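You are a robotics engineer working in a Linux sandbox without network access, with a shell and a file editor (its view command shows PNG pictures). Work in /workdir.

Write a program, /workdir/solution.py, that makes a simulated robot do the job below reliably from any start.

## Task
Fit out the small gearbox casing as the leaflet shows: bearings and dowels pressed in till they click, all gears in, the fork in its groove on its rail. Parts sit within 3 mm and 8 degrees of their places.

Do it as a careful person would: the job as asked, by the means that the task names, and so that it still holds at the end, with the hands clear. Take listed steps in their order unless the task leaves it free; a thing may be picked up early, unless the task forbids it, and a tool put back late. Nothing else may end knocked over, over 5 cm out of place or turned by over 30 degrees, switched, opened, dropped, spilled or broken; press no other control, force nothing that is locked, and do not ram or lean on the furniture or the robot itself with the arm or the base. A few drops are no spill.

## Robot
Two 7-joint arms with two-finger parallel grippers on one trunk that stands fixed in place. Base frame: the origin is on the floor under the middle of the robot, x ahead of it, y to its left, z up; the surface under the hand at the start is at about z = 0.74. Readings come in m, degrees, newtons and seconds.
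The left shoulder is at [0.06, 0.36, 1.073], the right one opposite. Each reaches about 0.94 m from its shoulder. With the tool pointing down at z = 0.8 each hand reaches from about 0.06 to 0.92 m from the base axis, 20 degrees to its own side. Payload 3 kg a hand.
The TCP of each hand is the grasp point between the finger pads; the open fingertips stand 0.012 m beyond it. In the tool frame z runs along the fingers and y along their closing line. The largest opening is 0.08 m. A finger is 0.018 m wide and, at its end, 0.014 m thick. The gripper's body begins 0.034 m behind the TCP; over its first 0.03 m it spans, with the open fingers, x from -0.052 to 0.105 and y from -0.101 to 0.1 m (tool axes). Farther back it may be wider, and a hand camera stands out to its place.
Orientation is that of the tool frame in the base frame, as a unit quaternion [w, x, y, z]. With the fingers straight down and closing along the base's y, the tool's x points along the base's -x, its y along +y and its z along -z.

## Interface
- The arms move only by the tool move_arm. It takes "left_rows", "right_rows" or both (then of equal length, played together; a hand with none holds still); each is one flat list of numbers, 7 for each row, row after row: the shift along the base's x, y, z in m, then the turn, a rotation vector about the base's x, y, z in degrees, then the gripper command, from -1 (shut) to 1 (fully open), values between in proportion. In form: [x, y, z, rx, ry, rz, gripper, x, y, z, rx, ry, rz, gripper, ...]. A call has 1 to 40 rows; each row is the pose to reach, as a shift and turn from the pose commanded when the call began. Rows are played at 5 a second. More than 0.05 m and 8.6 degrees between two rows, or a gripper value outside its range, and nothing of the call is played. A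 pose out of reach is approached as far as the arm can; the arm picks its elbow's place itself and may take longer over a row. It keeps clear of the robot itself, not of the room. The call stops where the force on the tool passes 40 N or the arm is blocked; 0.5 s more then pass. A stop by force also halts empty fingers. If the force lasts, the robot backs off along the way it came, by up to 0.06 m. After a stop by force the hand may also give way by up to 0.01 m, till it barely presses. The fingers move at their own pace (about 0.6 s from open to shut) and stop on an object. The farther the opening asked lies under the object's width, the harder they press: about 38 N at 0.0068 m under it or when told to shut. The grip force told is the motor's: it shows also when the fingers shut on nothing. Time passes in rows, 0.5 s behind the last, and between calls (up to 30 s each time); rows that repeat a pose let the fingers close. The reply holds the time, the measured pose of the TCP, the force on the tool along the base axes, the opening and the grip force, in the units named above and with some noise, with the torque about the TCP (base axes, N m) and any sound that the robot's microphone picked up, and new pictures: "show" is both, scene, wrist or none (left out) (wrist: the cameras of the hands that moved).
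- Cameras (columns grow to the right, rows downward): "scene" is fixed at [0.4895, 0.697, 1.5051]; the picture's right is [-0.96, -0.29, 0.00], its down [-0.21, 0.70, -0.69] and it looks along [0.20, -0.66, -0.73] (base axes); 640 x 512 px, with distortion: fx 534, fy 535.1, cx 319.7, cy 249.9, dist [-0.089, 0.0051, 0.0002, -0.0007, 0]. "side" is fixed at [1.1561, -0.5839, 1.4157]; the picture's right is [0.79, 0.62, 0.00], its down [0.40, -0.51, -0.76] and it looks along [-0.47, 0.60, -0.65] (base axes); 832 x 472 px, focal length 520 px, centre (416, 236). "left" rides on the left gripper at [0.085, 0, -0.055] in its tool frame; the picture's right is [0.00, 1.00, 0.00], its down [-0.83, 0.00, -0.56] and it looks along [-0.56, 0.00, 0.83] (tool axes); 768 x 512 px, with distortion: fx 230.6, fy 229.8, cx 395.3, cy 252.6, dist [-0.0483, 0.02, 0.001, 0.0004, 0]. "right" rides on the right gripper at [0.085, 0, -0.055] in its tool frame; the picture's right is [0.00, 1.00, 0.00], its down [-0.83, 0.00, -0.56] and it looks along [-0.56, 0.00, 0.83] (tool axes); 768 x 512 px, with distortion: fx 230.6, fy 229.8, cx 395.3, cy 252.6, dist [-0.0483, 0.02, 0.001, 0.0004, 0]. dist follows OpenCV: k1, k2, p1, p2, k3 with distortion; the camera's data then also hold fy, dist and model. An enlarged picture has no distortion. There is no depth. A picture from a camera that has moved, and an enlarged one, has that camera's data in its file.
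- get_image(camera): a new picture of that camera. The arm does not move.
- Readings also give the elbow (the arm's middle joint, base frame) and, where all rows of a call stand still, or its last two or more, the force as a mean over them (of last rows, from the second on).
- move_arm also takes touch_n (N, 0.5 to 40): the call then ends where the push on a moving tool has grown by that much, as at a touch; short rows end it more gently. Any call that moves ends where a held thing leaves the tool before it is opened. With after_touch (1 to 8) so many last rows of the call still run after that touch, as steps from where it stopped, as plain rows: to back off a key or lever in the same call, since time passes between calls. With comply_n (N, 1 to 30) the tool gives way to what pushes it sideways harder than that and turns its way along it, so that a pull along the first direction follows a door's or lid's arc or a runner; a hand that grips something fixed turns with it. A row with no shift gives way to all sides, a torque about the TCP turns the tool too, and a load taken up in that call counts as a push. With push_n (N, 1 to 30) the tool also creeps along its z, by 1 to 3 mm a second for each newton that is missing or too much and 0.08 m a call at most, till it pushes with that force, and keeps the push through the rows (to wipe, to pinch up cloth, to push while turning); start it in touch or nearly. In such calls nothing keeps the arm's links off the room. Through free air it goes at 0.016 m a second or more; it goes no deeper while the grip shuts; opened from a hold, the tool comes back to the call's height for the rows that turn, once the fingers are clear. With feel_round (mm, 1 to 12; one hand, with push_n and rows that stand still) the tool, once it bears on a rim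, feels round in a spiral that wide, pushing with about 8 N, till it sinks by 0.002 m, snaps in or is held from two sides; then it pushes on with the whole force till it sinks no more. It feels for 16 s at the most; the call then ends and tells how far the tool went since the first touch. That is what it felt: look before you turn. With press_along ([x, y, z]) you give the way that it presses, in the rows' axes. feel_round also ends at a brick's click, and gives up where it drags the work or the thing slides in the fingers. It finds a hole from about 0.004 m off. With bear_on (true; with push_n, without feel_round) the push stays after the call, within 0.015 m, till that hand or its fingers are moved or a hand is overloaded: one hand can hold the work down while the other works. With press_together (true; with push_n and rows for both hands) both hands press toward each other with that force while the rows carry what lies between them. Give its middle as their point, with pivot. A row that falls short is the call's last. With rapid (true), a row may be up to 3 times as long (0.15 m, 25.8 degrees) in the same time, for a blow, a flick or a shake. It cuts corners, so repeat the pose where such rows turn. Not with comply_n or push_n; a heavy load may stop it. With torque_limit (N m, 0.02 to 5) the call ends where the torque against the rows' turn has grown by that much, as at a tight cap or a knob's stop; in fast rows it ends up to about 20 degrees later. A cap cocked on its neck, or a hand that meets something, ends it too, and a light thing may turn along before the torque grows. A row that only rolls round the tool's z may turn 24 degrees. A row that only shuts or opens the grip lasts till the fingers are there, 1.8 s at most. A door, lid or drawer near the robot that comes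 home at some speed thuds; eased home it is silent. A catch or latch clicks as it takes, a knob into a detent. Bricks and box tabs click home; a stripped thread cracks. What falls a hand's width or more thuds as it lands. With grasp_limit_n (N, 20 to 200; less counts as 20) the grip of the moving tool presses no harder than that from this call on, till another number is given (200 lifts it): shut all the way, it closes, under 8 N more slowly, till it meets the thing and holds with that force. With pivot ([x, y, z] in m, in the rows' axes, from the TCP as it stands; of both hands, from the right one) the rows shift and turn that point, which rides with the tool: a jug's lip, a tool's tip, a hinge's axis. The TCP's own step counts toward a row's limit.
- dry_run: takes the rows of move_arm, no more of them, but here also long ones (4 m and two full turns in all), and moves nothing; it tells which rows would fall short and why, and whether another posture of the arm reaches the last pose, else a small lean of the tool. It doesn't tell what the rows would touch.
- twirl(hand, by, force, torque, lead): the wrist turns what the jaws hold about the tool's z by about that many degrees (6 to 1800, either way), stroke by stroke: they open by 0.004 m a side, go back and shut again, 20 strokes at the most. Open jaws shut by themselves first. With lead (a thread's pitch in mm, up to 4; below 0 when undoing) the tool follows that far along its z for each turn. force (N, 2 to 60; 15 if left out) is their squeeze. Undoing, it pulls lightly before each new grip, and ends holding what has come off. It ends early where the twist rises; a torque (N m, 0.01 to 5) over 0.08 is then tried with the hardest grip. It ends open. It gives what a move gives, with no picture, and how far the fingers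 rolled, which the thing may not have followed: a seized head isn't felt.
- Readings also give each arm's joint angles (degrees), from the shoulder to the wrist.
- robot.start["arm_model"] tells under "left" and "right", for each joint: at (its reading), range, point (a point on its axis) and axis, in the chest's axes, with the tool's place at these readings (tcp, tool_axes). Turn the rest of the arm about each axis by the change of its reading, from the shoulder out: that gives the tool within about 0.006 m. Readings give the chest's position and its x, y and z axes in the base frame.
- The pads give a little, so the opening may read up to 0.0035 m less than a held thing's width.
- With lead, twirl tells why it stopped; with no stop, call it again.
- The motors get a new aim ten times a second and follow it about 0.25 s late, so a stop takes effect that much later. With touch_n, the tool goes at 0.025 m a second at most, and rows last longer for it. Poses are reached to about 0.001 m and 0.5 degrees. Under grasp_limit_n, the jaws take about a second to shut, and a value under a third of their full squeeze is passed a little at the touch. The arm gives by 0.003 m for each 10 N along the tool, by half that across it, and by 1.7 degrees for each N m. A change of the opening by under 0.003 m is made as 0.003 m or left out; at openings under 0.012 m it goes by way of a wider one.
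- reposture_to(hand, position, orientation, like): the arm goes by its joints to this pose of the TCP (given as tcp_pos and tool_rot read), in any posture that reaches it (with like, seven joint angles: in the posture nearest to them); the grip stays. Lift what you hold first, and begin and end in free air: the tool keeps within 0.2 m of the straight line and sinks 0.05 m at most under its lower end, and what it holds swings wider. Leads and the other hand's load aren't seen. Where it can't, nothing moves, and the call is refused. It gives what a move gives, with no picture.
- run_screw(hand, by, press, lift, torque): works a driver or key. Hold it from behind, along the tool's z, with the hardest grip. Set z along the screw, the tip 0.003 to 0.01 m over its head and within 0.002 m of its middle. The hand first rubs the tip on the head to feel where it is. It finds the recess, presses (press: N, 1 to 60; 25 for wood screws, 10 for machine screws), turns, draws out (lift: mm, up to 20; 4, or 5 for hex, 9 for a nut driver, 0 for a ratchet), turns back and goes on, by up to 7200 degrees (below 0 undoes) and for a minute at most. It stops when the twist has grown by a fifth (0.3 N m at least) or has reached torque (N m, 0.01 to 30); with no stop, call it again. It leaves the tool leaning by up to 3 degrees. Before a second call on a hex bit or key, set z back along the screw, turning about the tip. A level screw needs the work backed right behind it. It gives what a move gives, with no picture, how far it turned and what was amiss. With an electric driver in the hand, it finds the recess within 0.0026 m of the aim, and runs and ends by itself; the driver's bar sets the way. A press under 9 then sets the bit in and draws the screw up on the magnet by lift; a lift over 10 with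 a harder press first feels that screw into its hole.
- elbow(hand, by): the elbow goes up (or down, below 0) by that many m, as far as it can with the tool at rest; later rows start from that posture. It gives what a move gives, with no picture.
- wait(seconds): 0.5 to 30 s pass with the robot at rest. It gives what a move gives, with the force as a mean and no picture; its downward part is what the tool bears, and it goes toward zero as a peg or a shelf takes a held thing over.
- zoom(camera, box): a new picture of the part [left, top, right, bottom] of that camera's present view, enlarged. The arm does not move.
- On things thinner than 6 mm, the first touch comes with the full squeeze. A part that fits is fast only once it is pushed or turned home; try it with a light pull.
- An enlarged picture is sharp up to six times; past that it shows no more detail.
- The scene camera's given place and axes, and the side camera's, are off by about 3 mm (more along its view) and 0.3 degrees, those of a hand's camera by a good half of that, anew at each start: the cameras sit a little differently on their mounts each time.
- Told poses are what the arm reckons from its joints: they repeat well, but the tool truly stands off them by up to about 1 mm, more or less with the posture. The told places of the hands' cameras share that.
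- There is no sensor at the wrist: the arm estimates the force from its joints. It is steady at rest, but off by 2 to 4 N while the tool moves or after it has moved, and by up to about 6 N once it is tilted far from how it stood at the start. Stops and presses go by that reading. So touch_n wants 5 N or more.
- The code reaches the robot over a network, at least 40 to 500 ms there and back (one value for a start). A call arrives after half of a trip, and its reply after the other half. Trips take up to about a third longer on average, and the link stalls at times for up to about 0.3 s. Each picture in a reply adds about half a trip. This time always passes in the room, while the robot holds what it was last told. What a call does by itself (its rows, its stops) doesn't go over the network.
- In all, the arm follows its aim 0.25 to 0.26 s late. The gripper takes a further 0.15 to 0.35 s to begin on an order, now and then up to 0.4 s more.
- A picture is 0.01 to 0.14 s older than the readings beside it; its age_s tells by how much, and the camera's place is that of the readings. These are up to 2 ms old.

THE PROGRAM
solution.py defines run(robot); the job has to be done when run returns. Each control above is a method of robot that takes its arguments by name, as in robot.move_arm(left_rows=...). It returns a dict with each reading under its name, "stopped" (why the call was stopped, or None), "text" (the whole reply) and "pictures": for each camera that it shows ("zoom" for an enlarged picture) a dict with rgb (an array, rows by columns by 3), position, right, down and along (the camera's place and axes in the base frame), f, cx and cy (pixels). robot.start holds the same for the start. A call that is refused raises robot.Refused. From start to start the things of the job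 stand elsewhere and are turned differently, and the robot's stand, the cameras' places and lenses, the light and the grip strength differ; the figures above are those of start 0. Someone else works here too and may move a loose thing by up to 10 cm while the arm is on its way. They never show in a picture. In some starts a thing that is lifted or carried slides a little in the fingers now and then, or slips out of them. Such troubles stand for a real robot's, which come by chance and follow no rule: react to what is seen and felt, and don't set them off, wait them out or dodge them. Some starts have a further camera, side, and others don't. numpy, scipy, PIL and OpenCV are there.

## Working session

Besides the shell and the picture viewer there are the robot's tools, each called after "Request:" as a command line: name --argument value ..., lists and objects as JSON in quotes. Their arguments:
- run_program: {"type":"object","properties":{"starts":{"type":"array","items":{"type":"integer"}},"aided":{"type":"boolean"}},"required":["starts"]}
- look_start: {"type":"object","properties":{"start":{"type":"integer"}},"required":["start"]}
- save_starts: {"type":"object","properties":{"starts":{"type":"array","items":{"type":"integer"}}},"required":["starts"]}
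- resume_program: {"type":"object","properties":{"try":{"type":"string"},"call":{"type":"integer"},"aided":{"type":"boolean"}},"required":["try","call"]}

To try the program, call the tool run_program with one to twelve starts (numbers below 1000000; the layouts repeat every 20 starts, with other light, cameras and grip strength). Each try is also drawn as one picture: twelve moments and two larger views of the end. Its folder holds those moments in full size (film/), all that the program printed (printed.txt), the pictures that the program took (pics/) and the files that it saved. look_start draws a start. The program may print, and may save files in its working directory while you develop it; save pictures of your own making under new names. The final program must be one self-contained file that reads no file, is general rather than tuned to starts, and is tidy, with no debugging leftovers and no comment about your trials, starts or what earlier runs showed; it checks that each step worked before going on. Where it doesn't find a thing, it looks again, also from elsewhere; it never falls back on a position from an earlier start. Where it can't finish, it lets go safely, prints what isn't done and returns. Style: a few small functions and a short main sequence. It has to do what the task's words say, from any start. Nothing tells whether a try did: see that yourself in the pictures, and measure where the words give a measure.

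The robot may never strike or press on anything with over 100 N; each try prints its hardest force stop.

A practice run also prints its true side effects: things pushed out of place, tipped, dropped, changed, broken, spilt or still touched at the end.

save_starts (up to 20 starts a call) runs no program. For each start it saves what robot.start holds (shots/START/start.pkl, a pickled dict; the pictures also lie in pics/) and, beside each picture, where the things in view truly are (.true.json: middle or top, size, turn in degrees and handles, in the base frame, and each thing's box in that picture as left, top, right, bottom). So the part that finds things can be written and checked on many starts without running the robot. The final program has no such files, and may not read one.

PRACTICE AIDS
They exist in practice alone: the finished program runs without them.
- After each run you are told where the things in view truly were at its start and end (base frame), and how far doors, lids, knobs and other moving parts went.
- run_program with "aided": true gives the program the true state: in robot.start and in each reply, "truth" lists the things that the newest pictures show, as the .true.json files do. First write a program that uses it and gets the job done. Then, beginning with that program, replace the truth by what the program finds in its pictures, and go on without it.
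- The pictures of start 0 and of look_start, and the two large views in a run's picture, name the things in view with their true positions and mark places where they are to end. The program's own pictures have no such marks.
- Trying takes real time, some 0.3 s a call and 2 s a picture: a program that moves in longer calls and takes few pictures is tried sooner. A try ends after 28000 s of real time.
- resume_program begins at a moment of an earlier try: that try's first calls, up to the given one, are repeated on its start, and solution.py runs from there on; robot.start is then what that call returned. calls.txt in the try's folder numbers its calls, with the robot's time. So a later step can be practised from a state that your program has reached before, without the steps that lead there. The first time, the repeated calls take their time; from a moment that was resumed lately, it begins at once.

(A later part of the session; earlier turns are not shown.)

```bash
cd /workdir; cat src/e_plan.py src/f_bench.py
```

```text
def widened(heights, margin):
    return cv2.dilate(heights, cv2.getStructuringElement(cv2.MORPH_ELLIPSE, (2 * margin + 1,) * 2))


class Relief:
    """The height of everything on the bench, on a millimetre grid in the casing's frame."""

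    CORNER, SIZE = np.array([-450, -800]), (900, 1600)

    def __init__(self, casing, leaflet, parts, target=None):
        self.frame = casing.inv()
        bare = np.zeros(self.SIZE, np.float32)
        for x0, x1, y0, y1, top in FIXTURES:
            (i0, j0), (i1, j1) = self.cells((x0, y0)), self.cells((x1, y1))
            bare[i0:i1 + 1, j0:j1 + 1] = top
        wall = [self.cells(WALL)[:, ::-1].astype(np.int32)]
        cv2.polylines(cv2.fillPoly(bare, wall, 27), wall, True, 55.7, 9)
        for r, _, top, _, x, y in sorted(CASING.solids.tolist(), key=lambda solid: solid[2]):
            cv2.circle(bare, self.cells((x, y))[::-1].tolist(), round(r), top, -1)
        others = self.heaped(bare, [leaflet(Leaflet.cloud())] + [part.cloud for part in parts if part is not target])
        self.maps = {1: widened(self.heaped(others, [target.cloud] if target else []), 1),
                     3: widened(others, 3), 8: widened(others, 8)}

    def cells(self, pts):
        return np.clip(np.rint(np.asarray(pts)[..., :2] - self.CORNER).astype(int), 0, np.subtract(self.SIZE, 1))

    def heaped(self, heights, clouds):
        heights = heights.copy()
        for pts in map(self.frame, clouds):
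            np.maximum.at(heights, tuple(self.cells(pts).T), pts[:, 2].astype(np.float32))
        return heights

    def gaps(self, pose, pts, margin):
        """How far these points, placed at that pose, stand above what lies within the margin around them."""
        pts = (self.frame * pose)(pts)
        return pts[:, 2] - self.maps[margin][tuple(self.cells(pts).T)]

    def gap(self, pose, pts, margin):
        return float(self.gaps(pose, pts, margin).min())

    def chance(self, part):
        """1 if a part could rest at its pose, less if it would tip over, and 0 if it would lie deep in something."""
        cloud = part.cloud
        touching = cloud[self.gaps(Pose(), cloud, 3) < 6] - cloud.mean(0)
        steady = (touching @ circle(1, 0)[:, :3].T > -4).any(0).all()
        return (np.mean(self.gaps(Pose(), cloud, 1) < -8) < 0.2) * (1 if steady else 0.75)

    def crowding(self, tool, opening):
        """A cost that grows as the hand comes near things beside it."""
        return sum(weight * np.clip(-self.gap(tool, hand_points(opening), margin) / 4, 0, 1)
                   for margin, weight in ((1, 30), (3, 1.2), (8, 0.4)))

    def free_spots(self, near, room=32):
        """Places all over the board that have that much room on all sides, those close to a point first."""
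        x0, x1, y0, y1, top = np.add(FIXTURES[0], 0.8 * room * np.array([1, -1, 1, -1, 0]))
        grid = np.array([(x, y, top) for x in spaced(x0, x1, 10) for y in spaced(y0, y1, 10)])
        spots, area = [], disc(room, 0.1, 6, filled=True)
        for spot in sorted(self.frame.inv()(grid), key=lambda spot: np.linalg.norm(spot - near)):
            if all(apart(spot, other) > 35 for other in spots) and self.gap(Pose(spot), area, 8) > 0:
                spots.append(spot)
        if not spots:
            raise Trouble('there is no free place on the board')
        return spots


TIP_GAP, FINGER_PLAY, FORK_RUN = 0.7, 6, 28
WAYPOINTS = [(20, -165, 0), (-100, -140, 0), (-115, -25, 0), (-90, 115, 0), (20, 150, 0)]


class Plan(NamedTuple):
    """How a part gets to a seat: the tool's pose at the pick, the part in the tool, and the part in the casing."""

    cost: float
    arm: Arm
    kind: Kind
    pick: Pose
    hold: Pose
    seat: Seat
    home: Pose


def flipped(kind, pose):
    return pose * Pose(kind.shape.height * UP, turn((180, 0, 0)))


def unrolled(pose):
    """The same place of a round part, with its y axis level."""
    return Pose(pose.pos, leaning(pose.heading, pose.tilt))


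def grips(part):
    """Part poses and tool poses that pinch the part across its axis, with the tool's pitch against that axis."""
    kind = part.kind
    poses = [part.pose if kind is FORK or part.pose.tilt < 3 else unrolled(part.pose)]
    if kind.two_way:
        poses.append(flipped(kind, poses[0]))
    for pose in poses:
        pitches = [p for p in range(-85, 86, 5) if abs(p) < max(pose.tilt + 5, 21) and (p % 10 == 0 or abs(p) > 50)]
        for pitch in pitches:
            for spin in range(0, 360, 15):
                over_plate = 7 * (kind is FORK and 15 < spin % 180 < 165)
                tool = pose * Pose((kind.grip + over_plate) * UP, leaning(spin, pitch) @ DOWN)
                if tool.tilt > 139 and abs(tool.rot[2, 1]) < 0.25:
                    yield pose, tool, pitch


def contact(kind, hold):
    """The length of the part's side that the pads bear on when they hold it so."""
    x, _, z = hold(np.outer(np.arange(1, kind.shape.height, 0.5), UP)).T
    return 0.5 * np.count_nonzero((np.abs(x) < 8) & (z > -5) & (z < 11.5))


def pinches(relief, part):
    """The ways to pinch a part where it lies: cost, tool pose, the part in the tool, and a name for that hold."""
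    kind, opening = part.kind, part.kind.width + FINGER_PLAY
    for number, (pose, tool, pitch) in enumerate(grips(part)):
        tool = tool.raised(max(0, TIP_GAP - relief.gap(tool, hand_points(opening), 1)))
        hold = tool.inv() * pose
        bite, lean = contact(kind, hold), (180 - tool.tilt) / 40
        if bite >= 2.5:
            weak = 4 / bite + (kind in SHAFTS) * max(0, 11 - bite) / 3
            awkward = lean + 0.6 * lean ** 2 + 10 * tool.rot[2, 1] ** 2
            hidden_prongs = (kind is FORK) * max(0, -hold.rot[0, 0])
            cost = weak + awkward + hidden_prongs + relief.crowding(tool, opening)
            yield cost, tool, hold, number if kind is FORK else pitch


def picks(arm, options):
    """The arm's best pinch for each hold: cost, tool pose, the part in the tool, and the joint angles."""
    best = {}
    for (cost, tool, hold, name), strain, angles in zip(options, *arm.rehearse([option[1] for option in options])):
        cost += strain + arm.effort(tool)
        if cost < best.get(name, (8,))[0]:
            best[name] = cost, tool, hold, angles
    return best.values()


def shortfall(relief, tool, kind):
    """How far above the pose that has the part home the fingers must let go."""
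    return max(0.5, TIP_GAP - relief.gap(tool, hand_points(kind.width + FINGER_PLAY), 1))


def places(relief, casing, seat, hold):
    """The cost and the part's pose in the casing for each turn at which a part held so can go into its seat."""
    for spin in [0] if seat.kind is FORK else range(0, 360, 15):
        home = seat.pose * Pose(rot=turn(spin * UP))
        tool = casing * home * hold.inv()
        short = shortfall(relief, tool, seat.kind)
        if seat.mouth - seat.foot - short > np.clip(seat.kind.shape.height / 5, 2.5, 5):
            crowding = relief.crowding(tool.raised(short), seat.kind.width + FINGER_PLAY)
            low_camera = max(0, (tool.pos - tool(CAMERA_AT))[2] + 15) / 25
            yield short / 15 + crowding + low_camera + 0.6 * ((180 - tool.tilt) / 45) ** 2, home


def plans(arms, options, relief, casing, seats):
    """All workable ways to take a part by one of these pinches to one of these seats."""
    for arm in arms if options else ():
        ways = [(Plan(cost + more, arm, seat.kind, pick, hold, seat, home), pick, casing * home * hold.inv(), angles)
                for cost, pick, hold, angles in picks(arm, options)
                for seat in seats for more, home in places(relief, casing, seat, hold)]
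        if ways:
            own, starts, goals, angles = zip(*ways)
            for plan, goal, strain in zip(own, goals, arm.rehearse(goals, starts=starts, angles=angles)[0]):
                if strain < 6:
                    yield plan._replace(cost=plan.cost + strain + plan.pick.angle_to(goal) / 800)


def byway(arm, casing, goal):
    """The tool poses by which a part is carried round the open casing, where that is worth the way."""
    def measured(route):
        pts = np.array([arm.pose.pos, *route, goal.pos]) * (1, 1, 0)
        lengths = np.linalg.norm(np.diff(pts, axis=0), axis=1) + 30
        over = in_casing(casing.inv()(np.linspace(pts[:-1], pts[1:], 30)), 15).mean(0)
        return lengths @ (1 + 6 * over), route, np.cumsum(lengths) / lengths.sum()

    first, last = arm.coords(arm.pose), arm.coords(goal)
    routes = (route for count in range(5) for route in itertools.permutations(casing(WAYPOINTS), count))
    _, route, shares = cheapest(map(measured, routes))
    between = first + np.outer(shares, last - first)
    poses = [Pose((*point[:2], coords[2]), tool_rot(coords)) for point, coords in zip(route, between)]
    return [pose for pose in poses if arm.strain(pose.raised(max(0, TABLE_Z + 160 - pose.pos[2]))) < 4]


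SIGHT = unit(CAMERA_AXES[2] - 0.33 * CAMERA_AXES[1])
SURVEY = [(-45, y, 12) for y in range(-380, 480, 170)]
TOUR = [(np.add(spot, shift), yaw) for yaw, shift in ((180, (-10, 85, 0)), (0, (110, 0, 0)), (90, (-100, 40, 0)))
        for spot in SURVEY]


def levelled(pose, pivot):
    """The pose without its tilt; the pivot, a point of its own frame, stays where it is."""
    rot = turn(pose.yaw * UP)
    return Pose(pose(pivot) - rot @ pivot, rot)


def at_rest(kind, pose):
    """The pose made exactly upright or lying where it is nearly so."""
    middle = kind.core.mean(0)
    for tilt in (0, 90):
        if abs(pose.tilt - tilt) < (10 if kind is DOWEL else 110 / kind.size):
            rot = turn(unit(np.cross(UP, pose.axis)) * (tilt - pose.tilt)) @ pose.rot
            return Pose(pose(middle) - rot @ middle, rot)
    return None


def which_way_up(view, fork):
    """Turns the fork's pose upside down if the picture bears that out better; its plate is a little off the middle."""
    seen, other = (max((fit([view], FORK.shape, pose * Pose(z * UP), [2] * 3 + [4] * 3) for z in (0.5, -0.5, -1.5)),
                       key=by_quality) for pose in (fork.pose, flipped(FORK, fork.pose)))
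    note('way up', fork.pose.tilt, seen[1], other[1])  #D
    if other[1] > seen[1] * (1.03 if fork.pose.tilt < 65 else 1):
        fork.pose = other[0]


class Bench:
    """What is known of the casing and the parts, and the moving and looking that keep it up to date."""

    def __init__(self, robot):
        self.ear = Ear()
        self.arms = [Arm(robot, side, self.ear) for side in ('left', 'right')]
        self.casing, self.leaflet, self.loose, self.filled = None, None, [], []
        self.lost, self.drops, self.doubted = None, [], []
        self.nearby, self.tour = iter(()), itertools.cycle(TOUR)
        self.sides, self.refused = itertools.cycle((90, -90, 180, 0)), robot.Refused

    def part_in(self, seat):
        return Part(seat.kind, self.casing * seat.pose)

    @property
    def fitted(self):
        return [self.part_in(seat) for seat in self.filled]

    @property
    def wanted(self):
        return [seat.kind for seat in JOB if seat not in self.filled]

    def relief(self, target=None):
        return self.relief_with(self.loose, target)

    def relief_with(self, loose, target=None):
        return Relief(self.casing, self.leaflet, loose + self.fitted, target)

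    def screens(self, arm, but=None):
        """What may stand between the arm's camera and a thing."""
        return [(hand_screen(round(arm.width)), arm.pose), (CASING, self.casing), (Blocks, self.casing)] + [
            (part.kind.shape, part.pose) for part in self.loose + self.fitted
            if part is not but and apart(part.middle, arm.pose.pos) < 160]

    def travel(self, arm, goal, load=None):
        """Brings an arm to a pose over everything in between; the other arm stands back first."""
        for other in self.arms:
            if other is not arm and goal is not arm.rest and not other.at(other.rest, 10):
                self.travel(other, other.rest)
        stops = [goal] if load is None else [*byway(arm, self.casing, goal), goal]
        if self.casing:
            relief, pts = self.relief(), hand_points(round(max(arm.width, arm.opening)))
            pts = pts if load is None else np.vstack([pts, load])
            least = max(p.pos[2] - relief.gap(p, pts, 8) for p in [arm.pose] + arm.path(stops, 15)) + 18
            extra = np.arange(0, 200, 30)
            height = least + extra[np.argmin(arm.rehearse([goal] * len(extra), least + extra)[0] + extra / 150)]
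            up, over = ([p.raised(height - p.pos[2])] * 2 * int(p.pos[2] < height - 2) for p in (arm.pose, goal))
            stops = up + [p.raised(max(0, height - p.pos[2])) for p in stops[:-1]] + over + [goal]
        arm.go(*stops, step=40 if load is None else 30)

    def go_to_best(self, options, arms=None, opening=80, lift=0, target=None):
        """Brings the arm that suits over the cheapest of these costs and tool poses; gives the arm and that pose."""
        for arm in self.arms:
            if arm.twisted():
                self.travel(arm, arm.rest)
                arm.untwist()
        relief, (costs, tools) = self.relief(target), zip(*options)
        costs = np.add(costs, [relief.crowding(tool, opening) for tool in tools])
        totals = [(cost + arm.effort(tool) + 1.5 * (arm not in (arms or self.arms)), arm, tool) for arm in self.arms
                  for cost, tool in zip(costs + arm.rehearse(tools)[0], tools)]
        total, arm, tool = cheapest(totals)
        if total > 10:
            raise Trouble('the place is out of reach')
        arm.opening = opening
        self.travel(arm, tool.raised(lift))
        return arm, tool

    def view_of(self, target, distance, yaw=0, lean=0, arms=None):
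        """Looks at a point from that far off, with the hand at about that yaw and lean."""
        options = []
        for more_yaw, more_lean in itertools.product(range(-180, 180, 30), (0, 15)):
            rot = leaning(yaw + more_yaw, -lean - more_lean) @ DOWN
            tool = Pose(target - rot @ (CAMERA_AT + distance * SIGHT), rot)
            options.append((abs(more_yaw) / 60 + more_lean / 20, tool))
        arm, _ = self.go_to_best(options, arms)
        return arm, arm.picture(ZOOM_WIDE)

    def start(self):
        """Calibrates the cameras, finds the casing and the leaflet, and surveys the parts."""
        for arm in self.arms:
            for shift in ((0, 0, 0), (-60, 0, 0), (-40, -120 * arm.sign, 30), (100, -60 * arm.sign, 0), (0, 0, 0)):
                if arm.calibrate():
                    break
                self.travel(arm, arm.rest.shifted(shift))
        self.find_casing()
        self.find_leaflet()
        for spot in SURVEY:
            self.inspect(self.casing(spot), 300, 210)
        self.search(self.wanted, itertools.islice(self.tour, len(SURVEY)))

    def find_casing(self):
        for arm, x, y in ((0, 535, 0), (1, 535, -150), (0, 535, 200), (1, 650, -100), (0, 400, 100)):
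            self.travel(self.arms[arm], Pose((x, y, TABLE_Z + 350), DOWN))
            pose, quality = find_casing(self.arms[arm].picture(ZOOM_WIDE))
            note('casing', pose.pos, pose.yaw, quality)  #D
            if quality > 0.4:
                self.casing = levelled(pose, 50 * UP)
                self.leaflet = self.casing * Pose((150, -65, 0))
                _, view = self.view_of(self.casing(45 * UP), 190)
                if self.refit_casing(view, 50 * UP, [(CASING, self.casing)], slack=2):
                    return
        raise Trouble('the casing was not found')

    def find_leaflet(self):
        for y in (-60, -160, 40):
            pose, quality = find_leaflet(self.view_of(self.casing((90, y, 0)), 340)[1], self.casing)
            note('leaflet', (self.casing.inv() * pose).pos, pose.yaw, quality)  #D
            show_leaflet(self, pose)  #D
            if quality > 0.45:
                self.leaflet = pose
                return

    def refit_casing(self, view, pivot, screens, slack=1):
        """Places the casing anew from a picture, truest at the pivot; tells whether the picture bore it out."""
        def fit_from(x, y, yaw_spread=2):
            reaches = (1.8 * slack, 1.2 * slack, 0.7 * slack, 0.4 * slack, 0.3)
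            return fit([view], CASING, self.casing.shifted((x, y, 0)), (2, 2, 1.5, 0.25, 0.25, yaw_spread),
                       Pose(self.casing(pivot)), screens, reaches)

        pose, quality = fit_from(0, 0, 0.5)
        if quality < 0.35:
            moved = max(itertools.starmap(fit_from, itertools.product(range(-6, 7, 3), repeat=2)), key=by_quality)
            note('refit wide', quality, moved[1])  #D
            pose, quality = moved if moved[1] > max(1.25 * quality, 0.33) else (pose, quality)
        note('refit', pose(pivot) - self.casing(pivot), pose.yaw, pose.tilt, quality)  #D
        show('casing', view, CASING, pose, screens)  #D
        if quality > 0.25:
            self.casing = levelled(pose, pivot)
        return quality > 0.25

    def look_at_casing(self, arm, seat):
        """Measures the casing around a seat from where the hand stands."""
        near = CASING.edges[np.linalg.norm(CASING.edges[:, :3] - seat.entry, axis=1) < 110, :3]
        if len(near):
            view = arm.look(self.casing(near), margin=4)
            held = [(arm.plan.kind.shape, arm.pose * arm.plan.hold)] if arm.plan else []
            self.refit_casing(view, seat.entry, self.screens(arm) + held)

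    def parts_in(self, view, target, radius):
        """The loose parts around a point of a picture. Only kinds that are not all accounted for are searched for."""
        finder, wanted = Finder(view, self.casing, self.leaflet, self.fitted, target, radius), self.wanted
        stood = [self.part_in(hole) for hole in HOLES]
        found = finder.again(hint for hint in self.loose + stood if hint.kind in wanted)
        sure = [p.kind for p in found + [p for p in self.loose if not view.shows(p.middle)] if p.score > 0.85]
        missing = {kind for kind in wanted if sure.count(kind) < wanted.count(kind)}
        found += finder.search(missing - {self.lost}, found)
        relief = self.relief_with([part for part in self.loose if part.kind is not self.lost and part.score > 0.85])
        if self.lost in missing:
            inside = any(in_casing(self.casing.inv()(drop.middle), 45) for drop in self.drops)
            found += finder.search([self.lost], found, relief, inside)
        for part in found:
            borne_out = any(part.same_as(old) and np.linalg.norm(old.eye - view.eye) > 50 for old in self.loose)
            part.score *= relief.chance(part) if part.kind is self.lost else 1
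            part.score += 0.1 * (borne_out - sum(map(part.same_as, self.doubted)))
        return finder.choose(found)

    def inspect(self, target, distance, radius, **approach):
        """Looks for loose parts around a point and notes them; gives the arm, the picture and the parts seen."""
        arm, view = self.view_of(target, distance, **approach)
        if self.lost and view.shows(self.casing(CASING.skin)).mean() > 0.5:
            self.refit_casing(view, 50 * UP, self.screens(arm))
        seen = self.parts_in(view, target, radius)
        for part in self.loose:
            if distance < 250 and apart(part.middle, target) < 90:
                part.score -= 0.2
        for part in seen:
            same = [old for old in self.loose if part.covers(old, view.eye) or old.covers(part, view.eye)]
            if distance < 250 or all(old.score < part.score for old in same):
                part.score = max(p.score for p in [part, *same] if p.same_as(part))
                self.loose = [old for old in self.loose if old not in same] + [part]
        self.loose = [part for part in self.loose if part.score > 0.55]
        show_parts(self, view, seen)  #D
        return arm, view, seen

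    def noted(self, kind, least=0.55):
        """The sightings of a kind, those first that are clear and near where one has fallen."""
        def rank(part):
            return sum(min(apart(part.middle, drop.middle) / 600, 0.3) for drop in self.drops[-1:]) - part.score

        return sorted((part for part in self.loose if part.kind is kind and part.score > least), key=rank)

    def turn_to(self, kind):
        """Forgets what went wrong with other kinds, and the sightings that clearer ones leave no part for."""
        self.ear.clicked, self.doubted, self.nearby = False, [], iter(())
        self.drops = [drop for drop in self.drops if drop.kind is kind]
        self.lost = kind if self.drops else None
        self.loose = [part for part in self.loose
                      if len(self.noted(part.kind, part.score + 0.1)) < self.wanted.count(part.kind)]

    def look_next_at(self, part):
        x, y, _ = self.casing.inv()(part.middle)
        self.nearby = iter([((x, y, 20), yaw) for yaw in (0, 90, -90)])

    def lose(self, part):
        """Notes that a part may have fallen from where it was."""
        self.lost = part.kind
        self.drops.append(Part(part.kind, part.pose))
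        self.look_next_at(part)

    def doubt(self, part):
        """Counts it against a sighting that it did not stand a closer test."""
        if not self.doubted and not self.drops:
            self.look_next_at(part)
        part.score = min(part.score, 1) - 0.2
        self.doubted.append(part)

    def search(self, kinds, places):
        """Takes places in the casing's frame, each with a yaw, and looks there till these kinds are accounted for."""
        while any(len(self.noted(k, 0.8)) < self.wanted.count(k) for k in kinds) and (place := next(places, None)):
            with contextlib.suppress(Trouble):
                self.inspect(self.casing(place[0]), 260, 210, yaw=place[1])

    def locate(self, seat):
        """Finds a part for that seat and makes sure of it from close by; gives the arm, its picture and the part."""
        for attempt in range(6):
            self.search([seat.kind], self.nearby)
            if attempt or len(self.doubted) > 1:
                self.search([seat.kind], itertools.islice(self.tour, len(SURVEY)))
            for noted in self.noted(seat.kind)[:1]:
                ends = np.array([noted.middle, self.casing(seat.pose.pos)])
                nearer = min(self.arms, key=lambda arm: np.linalg.norm(ends - arm.shoulder, axis=1).max())
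                yaw, lean = next(self.sides) if attempt else 0, 18 * (seat.kind is RAIL or attempt % 3 == 2)
                with contextlib.suppress(Trouble):
                    arm, view, seen = self.inspect(noted.middle, 190, 140, yaw=yaw, lean=lean, arms=[nearer])
                    for part in seen:
                        if part.kind is seat.kind and np.linalg.norm(part.middle - noted.middle) < 25:
                            if part.kind is FORK and self.drops:
                                which_way_up(view, part)
                            return arm, view, part
                self.doubt(noted)
            self.lost = seat.kind
        self.doubted = []
        self.lose(self.part_in(seat))
        raise Trouble(f'no {seat.kind.name} was found')

    def look_close(self, arm, part, earlier):
        """Measures a part from where the hand stands, together with earlier pictures; gives the new picture."""
        kind = part.kind
        view, screens = arm.look(part.pose(kind.shape.skin)), self.screens(arm, part)

        def fit_from(about_x, about_y, reach=6):
            lean = turn(np.array([about_x, about_y, 0]) * 300 / kind.size)
            start = Pose(part.middle, lean) * Pose(-part.middle) * part.pose
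            start = start.shifted(view.sweep(view.visible(kind.shape, start, screens), reach))
            return fit([view], kind.shape, start, [2 * reach / 3] * 3 + [4] * 3, screens=screens)

        def borne_out(result):
            checks = [fit([old], kind.shape, result[0], [0.3] * 6, None, screens[1:], (0.8,)) for old in earlier]
            return sum(map(by_quality, [result, *checks]))

        pose, quality = fit_from(0, 0, 3)
        if quality < 0.9 * kind.usual:
            leant = itertools.starmap(fit_from, itertools.product(range(-2, 3), repeat=2))
            note('close wide', quality / kind.usual)  #D
            pose, quality = max([(pose, quality), *leant], key=borne_out)
        note('close', kind.name, quality / kind.usual, pose(kind.core.mean(0)) - part.middle, pose.tilt)  #D
        show('close', view, kind.shape, pose, screens)  #D
        if kind.likeness(quality, pose, view) < 0.6:
            self.doubt(part)
            raise Trouble(f'the {kind.name} is no longer where it was seen')
        views = [*earlier, view]
        pose, _ = fit(views, kind.shape, pose, (2, 2, 2, 4, 4, 4), screens=screens[1:])
        if at_rest(kind, pose):
            pose, _ = fit(views, kind.shape, at_rest(kind, pose), (1, 1, 1, 0.02, 0.02, 3), screens=screens[1:])
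        part.pose = pose
        compare('part', self, arm, kind, pose)  #D
        return view
```

```bash
cd /workdir; cat src/c_detect.py src/b_models.py
```

```text
def find_casing(view):
    """The casing's pose from its grey outline and then its edges, and how well the picture bears it out."""
    cells = np.mgrid[-380:381:2, -380:381:2]
    middle = view.ground_point(np.array(view.rgb.shape[1::-1]) / 2, TABLE_Z + 50)
    plane = middle + np.stack([*cells, 0 * cells[0]], -1)
    grey = view.sample(view.colours()['grey'], plane) * view.shows(plane)
    patch = np.stack([*np.mgrid[-150:151:2, -150:151:2], np.zeros((151, 151))], -1)
    tries = []
    for yaw in range(-180, 180, 5):
        local = patch @ turn(yaw * UP)
        template = (2.0 * in_casing(local, 3) - in_casing(local, 25)).astype(np.float32)
        _, score, _, (j, i) = cv2.minMaxLoc(cv2.matchTemplate(grey, template, cv2.TM_CCORR))
        tries.append((score, yaw, plane[i + 75, j + 75] - 50 * UP))
    results = []
    for _, yaw, pos in sorted(tries, key=lambda t: -t[0])[:5]:
        pose = Pose(pos, turn(yaw * UP))
        pose = pose.shifted(view.sweep(view.visible(CASING, pose), 10))
        results.append(fit([view], CASING, pose, (6, 6, 3, 0.2, 0.2, 4), reaches=(3, 2, 1.4, 1, 0.7)))
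    return max(results, key=by_quality)


def find_leaflet(view, casing):
    """The pose behind the casing at which the leaflet's border is best seen as grey against the wood."""
    grey, tries = view.colours()['grey'], []
    shifts = np.mgrid[100:270:2.5, -220:100:4, 0:1].reshape(3, -1).T @ casing.rot.T
    for yaw in range(-26, 27):
        pose = casing * Pose(rot=turn(yaw * UP))
        inner, outer = (view.sample(grey, shifts[:, None] + pose(Leaflet.border(inward))) for inward in (3, -3))
        scores = (inner - outer).mean(1)
        tries.append((pose.shifted(shifts[scores.argmax()]), scores.max()))
    return max(tries, key=by_quality)


class Part:
    """A part where it was seen from an eye point; a score near 1 is as good a match as is usual for its kind."""

    def __init__(self, kind, pose, score=1.0, eye=np.zeros(3)):
        self.kind, self.pose, self.score, self.eye = kind, pose, score, eye

    @property
    def middle(self):
        return self.pose(self.kind.core.mean(0))

    @property
    def cloud(self):
        return self.pose(self.kind.cloud)

    def same_as(self, other, slack=8):
        return self.kind is other.kind and np.linalg.norm(self.middle - other.middle) < slack

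    def covers(self, other, eye):
        """Whether this part stands in the same place of a picture as the other."""
        pts = other.pose(other.kind.core)
        behind = self.pose.inv()(pts + 150 * unit(pts - eye))
        return self.kind.shape.hides(behind, self.pose.inv()(eye)).mean() > 0.4


class Finder:
    """Looks for loose parts in a picture laid flat on the bench: spots by colour, poses by edge direction, a fit."""

    CELL, SPAN, LEAST = 1.2, 14, 0.65

    def __init__(self, view, casing, leaflet, fitted, around, radius):
        self.view, self.casing, self.leaflet, self.around, self.radius = view, casing, leaflet, around, radius
        self.fitted, things = fitted, [(CASING, casing)] + [(part.kind.shape, part.pose) for part in fitted]
        self.backdrop = np.vstack([view.visible(*thing, set(things) - {thing}) for thing in things])
        self.colours, half = view.colours(), int((radius + 70) / self.CELL)
        self.corner = np.array([*(around[:2] - half * self.CELL), casing.pos[2] + 20])
        rows, columns = np.mgrid[:2 * half, :2 * half]
        plane = self.corner + self.CELL * np.dstack([rows, columns, 0 * rows])
        shown = view.shows(plane).astype(np.float32)
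        log = view.sample(view.blurred(0.7 * self.CELL * view.scale(around)), plane)
        gx, gy = cv2.Sobel(log, -1, 0, 1, scale=0.25), cv2.Sobel(log, -1, 1, 0, scale=0.25)
        slopes = shown * [contrast(gx * np.cos(a) + gy * np.sin(a), 0) for a in np.arange(8) * np.pi / 8]
        self.busy = (slopes / (slopes + 0.25)).max(0)
        layers = [cv2.GaussianBlur(cv2.dilate(self.busy * (s / (slopes.max(0) + 1e-6)) ** 4, np.ones((2, 2))),
                                   (0, 0), 0.7, borderType=cv2.BORDER_REPLICATE) for s in slopes]
        self.masks = {name: shown * view.sample(mask, plane) for name, mask in self.colours.items()}
        layers = np.concatenate([layers - 0.5 * np.mean(layers, 0), list(self.masks.values())]).astype(np.float32)
        padded = np.pad(layers, ((0, 0), (self.SPAN, self.SPAN), (self.SPAN, self.SPAN)))
        self.windows = np.lib.stride_tricks.sliding_window_view(padded, (2 * self.SPAN + 1,) * 2, (1, 2))

    def at_height(self, pts, z):
        """The points at that height that lie on the same lines of sight."""
        eye = self.view.eye
        return eye + (pts - eye) * (z - eye[2]) / np.minimum(pts[..., 2:] - eye[2], -1)

    def cells(self, pts):
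        return (self.at_height(pts, self.corner[2]) - self.corner)[..., :2] / self.CELL

    def windows_at(self, layer, pts):
        return self.windows[(layer, *np.clip(np.rint(self.cells(pts)).astype(int), 0, len(self.busy) - 1).T)]

    def spots(self, colour):
        """The middles of coloured patches with edges in them, large ones first."""
        mask = self.masks[colour] * np.clip(cv2.GaussianBlur(self.busy, (0, 0), 8) / 0.15, 0, 1) ** 2
        spots = []
        for sigma, least in ((20, 0.3), (11, 0.13), (6, 0.25), (2.5, 0.3)):
            level = cv2.GaussianBlur(mask, (0, 0), sigma)
            for cell in np.argwhere((level == cv2.dilate(level, np.ones((15, 15)))) & (level > least)):
                spot = self.corner + self.CELL * np.append(cell, 0)
                if apart(spot, self.around) < self.radius + 20 and all(
                        np.linalg.norm(spot - other) > 9 for other in spots):
                    spots.append(spot)
        return spots

    def levels(self, spot, relief):
        """The heights that a part seen at the spot may rest on; with a relief, also what is in line behind it."""
        levels = set(np.round(ground(self.casing, spot + 18 * circle(1, 0)[::4, :3]), 1))
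        if relief:
            sight = self.at_height(spot, self.casing.pos[2] + np.c_[np.arange(100, 0, -1)])
            behind = sight[relief.gaps(Pose(), sight, 1) < 0][:1, 2]
            levels.update(z for z in behind if z > max(levels) + 6)
        return levels

    def guesses(self, kind, rest, spot, levels):
        """The poses at all headings in which a part rests so, with its coloured core on the spot."""
        core = kind.core.mean(0)
        reach = kind.rim[0] if kind is FORK else abs(rest[0, 2]) * (kind.shape.height / 2 + 14)
        count = max(8, int(reach)) if reach else 1
        for yaw in np.arange(count) * (180 if kind.two_way and abs(rest[2, 2]) < 0.01 else 360) / count:
            rot = turn(yaw * UP) @ rest
            rise = (rot @ core)[2] - (kind.shape.skin @ rot[2]).min()
            for level in levels:
                yield Pose(self.at_height(spot, level + rise) - rot @ core, rot)

    def match(self, kind, pose):
        """Slides a guess over the picture; returns its best score and pose."""
        core = pose(kind.core)
        filled = self.windows_at(8 + list(self.masks).index(kind.colour), core).mean(0) / kind.fill
        edges = self.view.visible(kind.shape, pose) if filled.max() > 0.7 else []
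        if len(edges) < 20:
            return 0, pose
        along = self.cells(edges[:, :3] + edges[:, 3:6]) - self.cells(edges[:, :3])
        layer = np.round(np.arctan2(along[:, 0], -along[:, 1]) / np.pi * 8).astype(int) % 8
        weight = (np.sqrt(edges[:, 6]) * np.linalg.norm(along, axis=1)).astype(np.float32)
        score = np.tensordot(weight / weight.sum(), self.windows_at(layer, edges[:, :3]), 1) * np.minimum(filled, 1)
        shift = self.CELL * np.append(np.subtract(np.unravel_index(score.argmax(), score.shape), self.SPAN), 0)
        middle = core.mean(0)
        pose = pose.shifted(self.at_height(self.at_height(middle, self.corner[2]) + shift, middle[2]) - middle)
        skin = pose(kind.shape.skin[::3])
        rests = abs((skin[:, 2] - ground(self.casing, skin)).min()) < 4
        return score.max() * (1 if rests else 0.9), pose

    def confirm(self, kind, pose):
        """Fits a pose and scores it by its colour and its edges, with those of each direction counting alike."""
        view, spread, screens = self.view, [3] * 3 + [300 / kind.size] * 3, [(Blocks, self.casing)]
        pose, quality = fit([view], kind.shape, pose, spread, screens=screens, reaches=(1.8, 1.2, 0.8, 0.8))
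        edges = view.visible(kind.shape, pose, screens)
        if kind.likeness(quality, pose, view) < 0.5 or len(edges) < 15 or self.on_leaflet(edges[:, :3]):
            return Part(kind, pose, 0)
        across, agree = view.agreement(edges)
        weight = edges[:, 6] * view.lengths(edges)
        group = np.rint(np.arctan2(*view.axes[:2] @ across.T) / np.pi * 4).astype(int) % 4
        even = np.mean(np.bincount(group, agree * weight, 4) / (np.bincount(group, weight, 4) + 0.5))
        filled = view.sample(self.colours[kind.colour], pose(kind.core)[None]).mean()
        score = kind.likeness(min(quality, 1.25 * even), pose, view) * min(filled / kind.fill, 1)
        mere_circle = kind in (RAIL, DOWEL) and pose.tilt > 12 and abs(unit(pose.pos - view.eye) @ pose.axis) > 0.96
        return Part(kind, pose, score * self.opacity(kind, pose) * (0.6 if mere_circle else 1), view.eye)

    def opacity(self, kind, pose):
        """1 for a large part that hides the edges behind it; down to a half if the picture shows them even so."""
        edges = self.backdrop[self.backdrop[:, 6] >= 0.7]
        hidden = edges[kind.shape.hides(pose.inv()(edges[:, :3]), pose.inv()(self.view.eye))]
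        if kind.size < 50 or len(hidden) == 0:
            return 1
        return 1 - np.clip(2.5 * np.sum(self.view.agreement(hidden)[1] - 0.33) / (len(hidden) + 10), 0, 0.5)

    def evidence(self, part):
        """How much of the picture a part explains."""
        length = self.view.lengths(self.view.visible(part.kind.shape, part.pose)).sum()
        return (min(part.score, 1.05) - 0.55) * length ** 0.6

    def on_leaflet(self, pts):
        """Whether the leaflet shows where many of these points would."""
        return Leaflet.hides(self.leaflet.inv()(pts), self.leaflet.inv()(self.view.eye)).mean() > 0.3

    def on_casing(self, spot):
        """Whether the casing itself shows at that spot."""
        rim, foot, eye = self.casing.inv()([*self.at_height(spot, self.casing.pos[2] + np.c_[[55, 25]]), self.view.eye])
        return in_casing(rim, 4) or in_casing(foot) or CASING.hides(foot[None], eye)[0]

    def again(self, hints):
        """The parts that are looked for just where they were or may be."""
        return [self.confirm(hint.kind, self.match(hint.kind, hint.pose)[1]) for hint in hints
                if self.view.shows(hint.middle)]

    def search(self, kinds, known, relief=None, inside=False):
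        """Candidates of those kinds besides the known parts, outside the casing or also inside it.

        With a relief they may have fallen, and lie any way up on whatever it holds.
        """
        found = []
        for colour in sorted({kind.colour for kind in kinds}):
            for spot in self.spots(colour):
                probe = Part(DOWEL, Pose(spot - DOWEL.core.mean(0)))
                if any(p.covers(probe, self.view.eye) for p in self.fitted + known + found if p.score > 0.95):
                    continue
                if self.on_leaflet(self.at_height(spot, self.casing.pos[2] + np.c_[[50]])):
                    continue
                if colour == 'grey' and not inside and self.on_casing(spot):
                    continue
                levels = self.levels(spot, relief)
                for kind in (k for k in kinds if k.colour == colour):
                    best = [max((self.match(kind, pose) for pose in self.guesses(kind, rest, spot, levels)),
                                key=lambda match: match[0]) for rest in kind.rests + kind.odd_rests * bool(relief)]
                    least = max(0.15, 0.8 * max(score for score, _ in best))
                    found += [self.confirm(kind, pose) for score, pose in best if score > least]
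        if relief:
            found += [self.confirm(part.kind, part.pose) for part in found if part.score > 0.55]
        return found

    def choose(self, found):
        """The candidates that best explain the picture and are seen whole."""
        view, kept = self.view, []
        for part in sorted((p for p in found if p.score > self.LEAST), key=self.evidence, reverse=True):
            if not any(other.covers(part, view.eye) or part.covers(other, view.eye) for other in kept) and not any(
                    other.covers(part, view.eye) or other.same_as(part, 15) for other in self.fitted):
                kept.append(part)
        return [part for part in kept if view.shows(part.pose(part.kind.shape.skin)).all()
                and apart(part.middle, self.around) < self.radius and on_table(self.casing.inv()(part.middle))]


class Fork(Shape):
    """The selector fork: a hub, and a two-pronged plate that points along x."""

    HALF = [(8.5, 6.2), (23.5, 11), (34.5, 20), (50, 20), (50, 15.5), (46.5, 13.3), (37, 13.3), (28.5, 6), (28.5, 0)]
    UNDER, OVER = 12.6, 17.6

    def __init__(self):
        plate = [(r, self.UNDER, self.OVER, 0, x, k * y) for r, x, y in
                 ((6, 14, 2), (7, 21, 3), (3, 29, 11), (3, 35, 15.5), (3, 41, 16.6), (3, 47, 17)) for k in (1, -1)]
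        corners = self.HALF + [(x, -y) for x, y in self.HALF[-2::-1]]
        self.rim = np.vstack([line((*a, 0), (*b, 0)) for a, b in zip(corners, corners[1:])])
        super().__init__([(10.35, 0.85, 27.1, 1)] + plate,
                         [circle(6.2, 28.1), circle(5.3, 27, dark=1), circle(6.2, -0.15), circle(5.3, 0.95, dark=1)])

    def outline(self, eye):
        near, far = (self.OVER, self.UNDER) if eye[2] > self.OVER else (self.UNDER, self.OVER)
        facing = (np.cross(UP, self.rim[:, 3:6]) * (eye - self.rim[:, :3])).sum(1) > 0
        plate = np.vstack([placed(self.rim, Pose(near * UP)), placed(self.rim[facing], Pose(far * UP))])
        return np.vstack([super().outline(eye), plate[~self.hides(plate[:, :3], eye)]])


class Kind:
    """A kind of part.

    Its colour shows at the core's rings (radius, height, x). A good fit from afar reaches the usual quality. It can
    rest at the tilts given; after a fall also at the odd ones, or rolled about its x axis (tilt, roll). It is gripped
    with the TCP at that height on its axis, where it has that width.
    """

    def __init__(self, name, shape, colour, core, usual, tilts, odd_tilts, grip, width, fill=0.7, two_way=False,
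                 rolled=()):
        self.name, self.shape, self.colour, self.usual = name, shape, colour, usual
        self.rests, self.odd_rests = ([turn((0, tilt, 0)) for tilt in own] for own in (tilts, odd_tilts))
        self.odd_rests += [turn((0, tilt, 0)) @ turn((roll, 0, 0)) for tilt, roll in rolled]
        self.grip, self.width, self.fill, self.two_way = grip, width, fill, two_way
        self.core = np.vstack([circle(r, z, x=x)[::3, :3] for r, z, x in [(*c, 0)[:3] for c in core]])
        self.rim = shape.skin[np.hypot(*shape.skin[:, :2].T).argmax()]
        self.cloud = shape.cloud(1.5)
        self.size, self.flat = np.ptp(self.cloud, axis=0).max(), shape.height < width

    def likeness(self, quality, pose, view):
        """A fit's quality as against the usual. Less is asked of a shaft seen from the side: it mirrors the wood."""
        sideways = 1 - (unit(pose(self.core.mean(0)) - view.eye) @ pose.axis) ** 2
        return quality / self.usual / (1 - 0.22 * sideways * (self in (LAYSHAFT, DRIVE_SHAFT)))


BIG_BEARING = Kind(
    'red bearing',
    Shape([(19.96, 0.8, 11, 0.6)], [circle(16.5, 11.1), circle(12, 11.25), circle(8.5, 11.25), circle(19.2, 12, 0.6)]),
    'red', core=[(14.2, 11.2)], usual=0.62, tilts=(0, 22, 45), odd_tilts=(68, 90),
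    grip=17.5, width=40, fill=0.4, two_way=True)
SMALL_BEARING = Kind(
    'small bearing',
    Shape([(15.95, 0.7, 9, 0.6)],
          [circle(13, 9.05, dark=1), circle(9, 9.25, dark=-1), circle(6, 9.25), circle(15.2, 10.05, 0.6)]),
    'grey', core=[(11, 9.2)], usual=0.6, tilts=(0, 22, 45), odd_tilts=(68, 90),
    grip=16.5, width=32, fill=0.4, two_way=True)
MAGNET = Kind(
    'ring magnet', Shape([(10.93, 0.8, 9.25, 1)], [circle(4.4, 9.25)], dark=1),
    'grey', core=[(8, 10)], usual=0.64, tilts=(0, 30), odd_tilts=(60, 90), grip=14.5, width=22, two_way=True)
REVERSE_GEAR = Kind(
    'reverse gear', Shape([(17, 0, 12, 0.3)], [circle(13, 12, dark=-1), circle(7.9, 12, dark=1), circle(5.3, 12)]),
    'grey', core=[(6.6, 12), (15, 12)], usual=0.68, tilts=(0, 22, 45), odd_tilts=(68, 90),
    grip=14.5, width=33.5, fill=0.4, two_way=True)
WHEEL = Kind(
    'final drive wheel',
    Shape([(8.1, 0, 19, 1), (11.5, 19, 22.5, 1), (39.3, 23.8, 37.9, 0.3), (12.95, 38.6, 47.2, 1),
           (9.03, 48.5, 70.5, 0.7)], [circle(8.15, 72, 0.7)], faces=[(18, 34, 38.6), (16, 34, 23.3)]),
    'grey', core=[(20, 37), (34, 37)], usual=0.53, tilts=(0, 18, 38), odd_tilts=(9, 28, 55, 72, 90, 112, 134),
    grip=66, width=18, fill=0.6)
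LAYSHAFT = Kind(
    'layshaft',
    Shape([(5.6, 0, 19, 1), (7.5, 19, 22, 0), (13, 22.5, 39, 0.3), (29.3, 42.5, 53.1, 0.3), (6.97, 53.8, 74.4, 1)],
          [circle(6.15, 75.7)], faces=[(11, 24, 54.6), (18, 24, 41.4)]),
    'grey', core=[(13, 50), (25, 44)], usual=0.51, tilts=(0, 20, 60), odd_tilts=(10, 33, 47, 75, 90, 114, 134),
    grip=70, width=14, fill=0.52)
DRIVE_SHAFT = Kind(
    'drive shaft',
    Shape([(5.6, 0, 19, 1), (8.5, 19, 39, 1), (16.9, 39, 53.9, 0.3), (9, 54, 59, 0), (17.95, 59.5, 62.9, 1),
           (12.5, 63, 72, 0.5), (17.95, 71.9, 75.1, 1), (7.47, 76.5, 100.5, 0.7)], [circle(6.65, 101.8, 0.7)]),
    'grey', core=[(12, 74), (3, 62), (3, 90)], usual=0.44, tilts=(0, 86), odd_tilts=(15, 30, 45, 60, 73, 100),
    grip=93, width=15, fill=0.5)
FORK = Kind(
    'selector fork', Fork(),
    'bronze', core=[(7, 26), (5, 16, 20), (1, 16, 26)], usual=0.55, tilts=(0, 18, 34), odd_tilts=(-18, -36, 55),
    grip=24, width=21, fill=0.5, rolled=((-16, 90), (-16, -90)))
RAIL = Kind(
    'selector rail', Shape([(5, 1, 88.9, 1)], [circle(3.9, 0), circle(3.9, 90.4)]),
    'grey', core=[(2, 89)], usual=0.5, tilts=(0, 90), odd_tilts=(15, 30, 45, 60, 75), grip=86, width=10, two_way=True)
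DOWEL = Kind(
    'dowel', Shape([(4.9, 0.95, 21.05, 1)], [circle(3.9, 0), circle(3.9, 22)], dark=1),
    'grey', core=[(2, 6), (2, 16)], usual=0.55, tilts=(0, 90), odd_tilts=(30, 60), grip=18, width=10, two_way=True)
PRONGS = Shape(FORK.shape.solids[:1] * (1, 1, 1, 0, 1, 1), [
    line((x0, k * (y0 + side), Fork.OVER), (x1, k * (y1 + side), Fork.OVER), step=1)
    for k in (1, -1) for side in (-2, 2)
    for x0, y0, x1, y1 in ((12, 4, 26, 8.5), (26, 8.5, 35.7, 16.6), (35.7, 16.6, 47, 16.6))])
SHAFTS = (WHEEL, LAYSHAFT, DRIVE_SHAFT)

# The casing's frame lies on the table under the middle bearing seat, with y toward the big seat.
TABLE_Z = 740.0
BIG_SEAT, MIDDLE_SEAT, THIRD_SEAT = (0, 51.9), (0, -0.05), (0, -46.15)
RAIL_BOSS, POST, PIN = (0, -88.2), (34.03, -46.2), (-42.95, -22.1)
NEAR_BOSS, FAR_BOSS, RIBS = (-55.95, -104.15), (62.15, 85.7), [(-48, -95), (52, 80)]
LUGS = [(-75.8, -17.8), (-64, 42.35), (-40.3, 97.55), (17.15, 110.4), (69.6, 8.3), (71.4, -52.3), (36, -102.05),
        (-17.4, -119.2), (-59.4, -74.75)]
WALL = [(-71, -25), (-66, 10), (-58, 55), (-45, 82), (-20, 100), (5, 105), (28, 96), (45, 75), (53, 45), (60, 0),
        (66, -35), (58, -62), (30, -98), (10, -116), (-8, -118), (-25, -104), (-56, -66), (-68, -45)]
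RINGS = [(BIG_SEAT, 20.25), (MIDDLE_SEAT, 16.27), (THIRD_SEAT, 16.27)]
CASING = Shape(
    [(9.5, 12, 71.3, 0, *RAIL_BOSS), (8, 12, 60.4, 0, *POST), (4.8, 60, 78, 0, *POST), (3.6, 28, 40, 0, *PIN)]
    + [(9.5, 12, 55.2, 0, *at) for at in (NEAR_BOSS, FAR_BOSS)] + [(6.5, 12, 55.5, 0, *at) for at in LUGS]
    + [(6, 12, 52, 0, *at) for at in RIBS] + [(r + 4, 20, 36, 0, *at) for at, r in RINGS],
    [circle(r, z, weight, dark, *at) for places, z, outer, inner in (
        (LUGS, 55.65, 6.55, 3.1), ([NEAR_BOSS, FAR_BOSS], 55.3, 9.45, 5.33), ([RAIL_BOSS], 71.35, 9.5, 5.25))
     for at in places for r, weight, dark in ((outer, 0.7, 0), (inner, 1, 1))]
    + [circle(r + more, 36.2, weight, 0, *at) for at, r in RINGS for more, weight in ((0, 0.8), (4.05, 0.5))]
    + [circle(4.05, 78.6, 1, 0, *POST), circle(2.9, 40.25, 1, 0, *PIN)])
# The table's x and y limits. Then the same, with the height of the top, for the board and what is fixed on it.
TABLE = (-238, 400, -580, 590)
FIXTURES = [(-165, 95, -325, 315, 12), (-135, 65, 135, 305, 33), (-140, -50, -295, -255, 20),
            (50.5, 59.5, -284.5, -275.5, 26)]


class Seat(NamedTuple):
    """A place for a part in the casing's frame.

    The part's foot enters at the mouth's height and comes to rest at the foot's. A press fit then goes further in.
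    """

    name: str
    kind: Kind
    at: tuple
    foot: float
    mouth: float
    press: float = 0

    @property
    def pose(self):
        return Pose((*self.at, self.foot), turn(90 * UP))

    @property
    def entry(self):
        return np.array([*self.at, self.mouth])


JOB = [Seat('red bearing', BIG_BEARING, BIG_SEAT, 28.7, 36.2, press=0.7),
       Seat('middle bearing', SMALL_BEARING, MIDDLE_SEAT, 30.7, 36.2, press=0.7),
       Seat('third bearing', SMALL_BEARING, THIRD_SEAT, 30.7, 36.2, press=0.7),
       Seat('ring magnet', MAGNET, PIN, 28, 40.2),
       Seat('final drive wheel', WHEEL, BIG_SEAT, 21.5, 40),
       Seat('layshaft', LAYSHAFT, MIDDLE_SEAT, 21.5, 40),
       Seat('reverse gear', REVERSE_GEAR, POST, 60.6, 78.6),
       Seat('drive shaft', DRIVE_SHAFT, THIRD_SEAT, 21.5, 40),
       Seat('selector fork', FORK, RAIL_BOSS, 71.8, 79),
       Seat('selector rail', RAIL, RAIL_BOSS, 32, 100),
       Seat('far dowel', DOWEL, FAR_BOSS, 49.3, 55.3, press=3.3),
       Seat('near dowel', DOWEL, NEAR_BOSS, 49.3, 55.3, press=3.3)]
# The holes in the board's blocks, and the places where a part can be stood to take it anew.
HOLES = [Seat('wheel hole', WHEEL, (-90, 250), 13.5, 33), Seat('rail hole', RAIL, (-95, 160), 12, 33)]
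HOLES += [Seat('shaft hole', kind, at, 13.5, 33) for kind in (LAYSHAFT, DRIVE_SHAFT) for at in ((15, 170), (25, 260))]
STANDS = HOLES + [Seat('near boss', DOWEL, NEAR_BOSS, 49.3, 55.3)]
HOLES += [Seat('dowel hole', DOWEL, (x, -275), 12, 20) for x in (-70, -120)]


def in_casing(pts, margin=0):
    """Which of these points of the casing's frame lie within its wall, seen from above."""
    corners = np.array(WALL, float)
    sides = unit(np.roll(corners, -1, 0) - corners)
    offsets = pts[..., None, :2] - corners
    return (sides[:, 0] * offsets[..., 1] - sides[:, 1] * offsets[..., 0] < margin).all(-1)


def on_table(point):
    """Whether that point of the casing's frame is over the table."""
    x0, x1, y0, y1 = TABLE
    return x0 < point[0] < x1 and y0 < point[1] < y1


def ground(casing, pts):
    """The height of what is fixed under these points."""
    local = casing.inv()(pts)
    x, y = local[..., 0], local[..., 1]
    height = 20.0 * in_casing(local)
    for x0, x1, y0, y1, top in FIXTURES:
        height = np.maximum(height, top * ((x0 <= x) & (x <= x1) & (y0 <= y) & (y <= y1)))
    return casing.pos[2] + height


class Blocks:
    """The board and what is fixed on it, as a shape that hides what stands down in its holes."""

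    @staticmethod
    def hides(pts, _):
        return pts[:, 2] < ground(Pose(), pts) - 3


class Leaflet:
    """The leaflet on its stand, as a wedge. Its frame lies before the middle of its front edge, with x to the back."""

    DEPTH, HALF, TOP, LEAN, MARGIN = 193, 210, 265, 0.57, 5

    @classmethod
    def cloud(cls):
        x, y = np.mgrid[0:cls.DEPTH:1.5, -cls.HALF:cls.HALF:1.5].reshape(2, -1)
        return np.c_[x, y, np.minimum(x / cls.LEAN + 3, cls.TOP)]

    @classmethod
    def hides(cls, pts, eye):
        x, y, z = (pts + np.linspace(0, 1, 30)[:, None, None] ** 2 * (eye - pts)).T
        return ((cls.LEAN * z + cls.MARGIN < x) & (x < cls.DEPTH) & (np.abs(y) < cls.HALF) & (z < cls.TOP)).any(1)

    @classmethod
    def border(cls, inward):
        """Points along the front edge and up the sides of its face, that far in from them."""
        front = [(inward * cls.LEAN, y, inward) for y in spaced(10 - cls.HALF, cls.HALF - 10, 20)]
        sides = [(z * cls.LEAN, k * (cls.HALF - inward), z) for z in range(10, 70, 10) for k in (1, -1)]
        return np.array(front + sides) + (cls.MARGIN, 0, 0)


def box_points(x0, x1, y1, z0, z1, step):
    """Points on the sides and the far end of a box in the tool frame that reaches from y = 0 to y1."""
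    box = np.stack(np.meshgrid(spaced(x0, x1, step), spaced(0, y1, step), spaced(z0, z1, step)), -1).reshape(-1, 3)
    return box[((box == (x0, y1, z1)) | (box == (x1, y1, z1))).any(1)]


@functools.cache
def hand_points(opening):
    """Points on the hand in the tool frame: tapering fingers, body, the box on it, camera, its bracket and wrist."""
    finger = box_points(-9, 9, 14.5, -34, 12, 3)
    finger[:, 1] = opening / 2 + finger[:, 1] * (1 + (12 - finger[:, 2]) / 55)
    half = np.vstack([finger, box_points(-23, 23, 101, -110, -34, 10), box_points(-52, -23, 35, -110, -42, 10),
                      box_points(60, 105, 25, -90, -47, 10), box_points(23, 60, 20, -110, -60, 10),
                      box_points(-48, 48, 40, -260, -80, 16)])
    return np.vstack([half, half * (1, -1, 1)])


@functools.cache
def hand_screen(opening):
    """The hand as a shape that hides things from its camera."""
    tip = [(4.5, -6, 11, x, out) for out in (4, 10.5) for x in (-5, 5)]
    finger = tip + [(11, -22, -6, 0, 13), (11, -36, -22, 0, 17)]
    return Shape([(r, z0, z1, 0, x, k * (opening / 2 + out)) for k in (1, -1) for r, z0, z1, x, out in finger]
                 + [(24, -110, -34, 0, 0, y) for y in range(-80, 81, 20)], [circle(1, 0)])
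```

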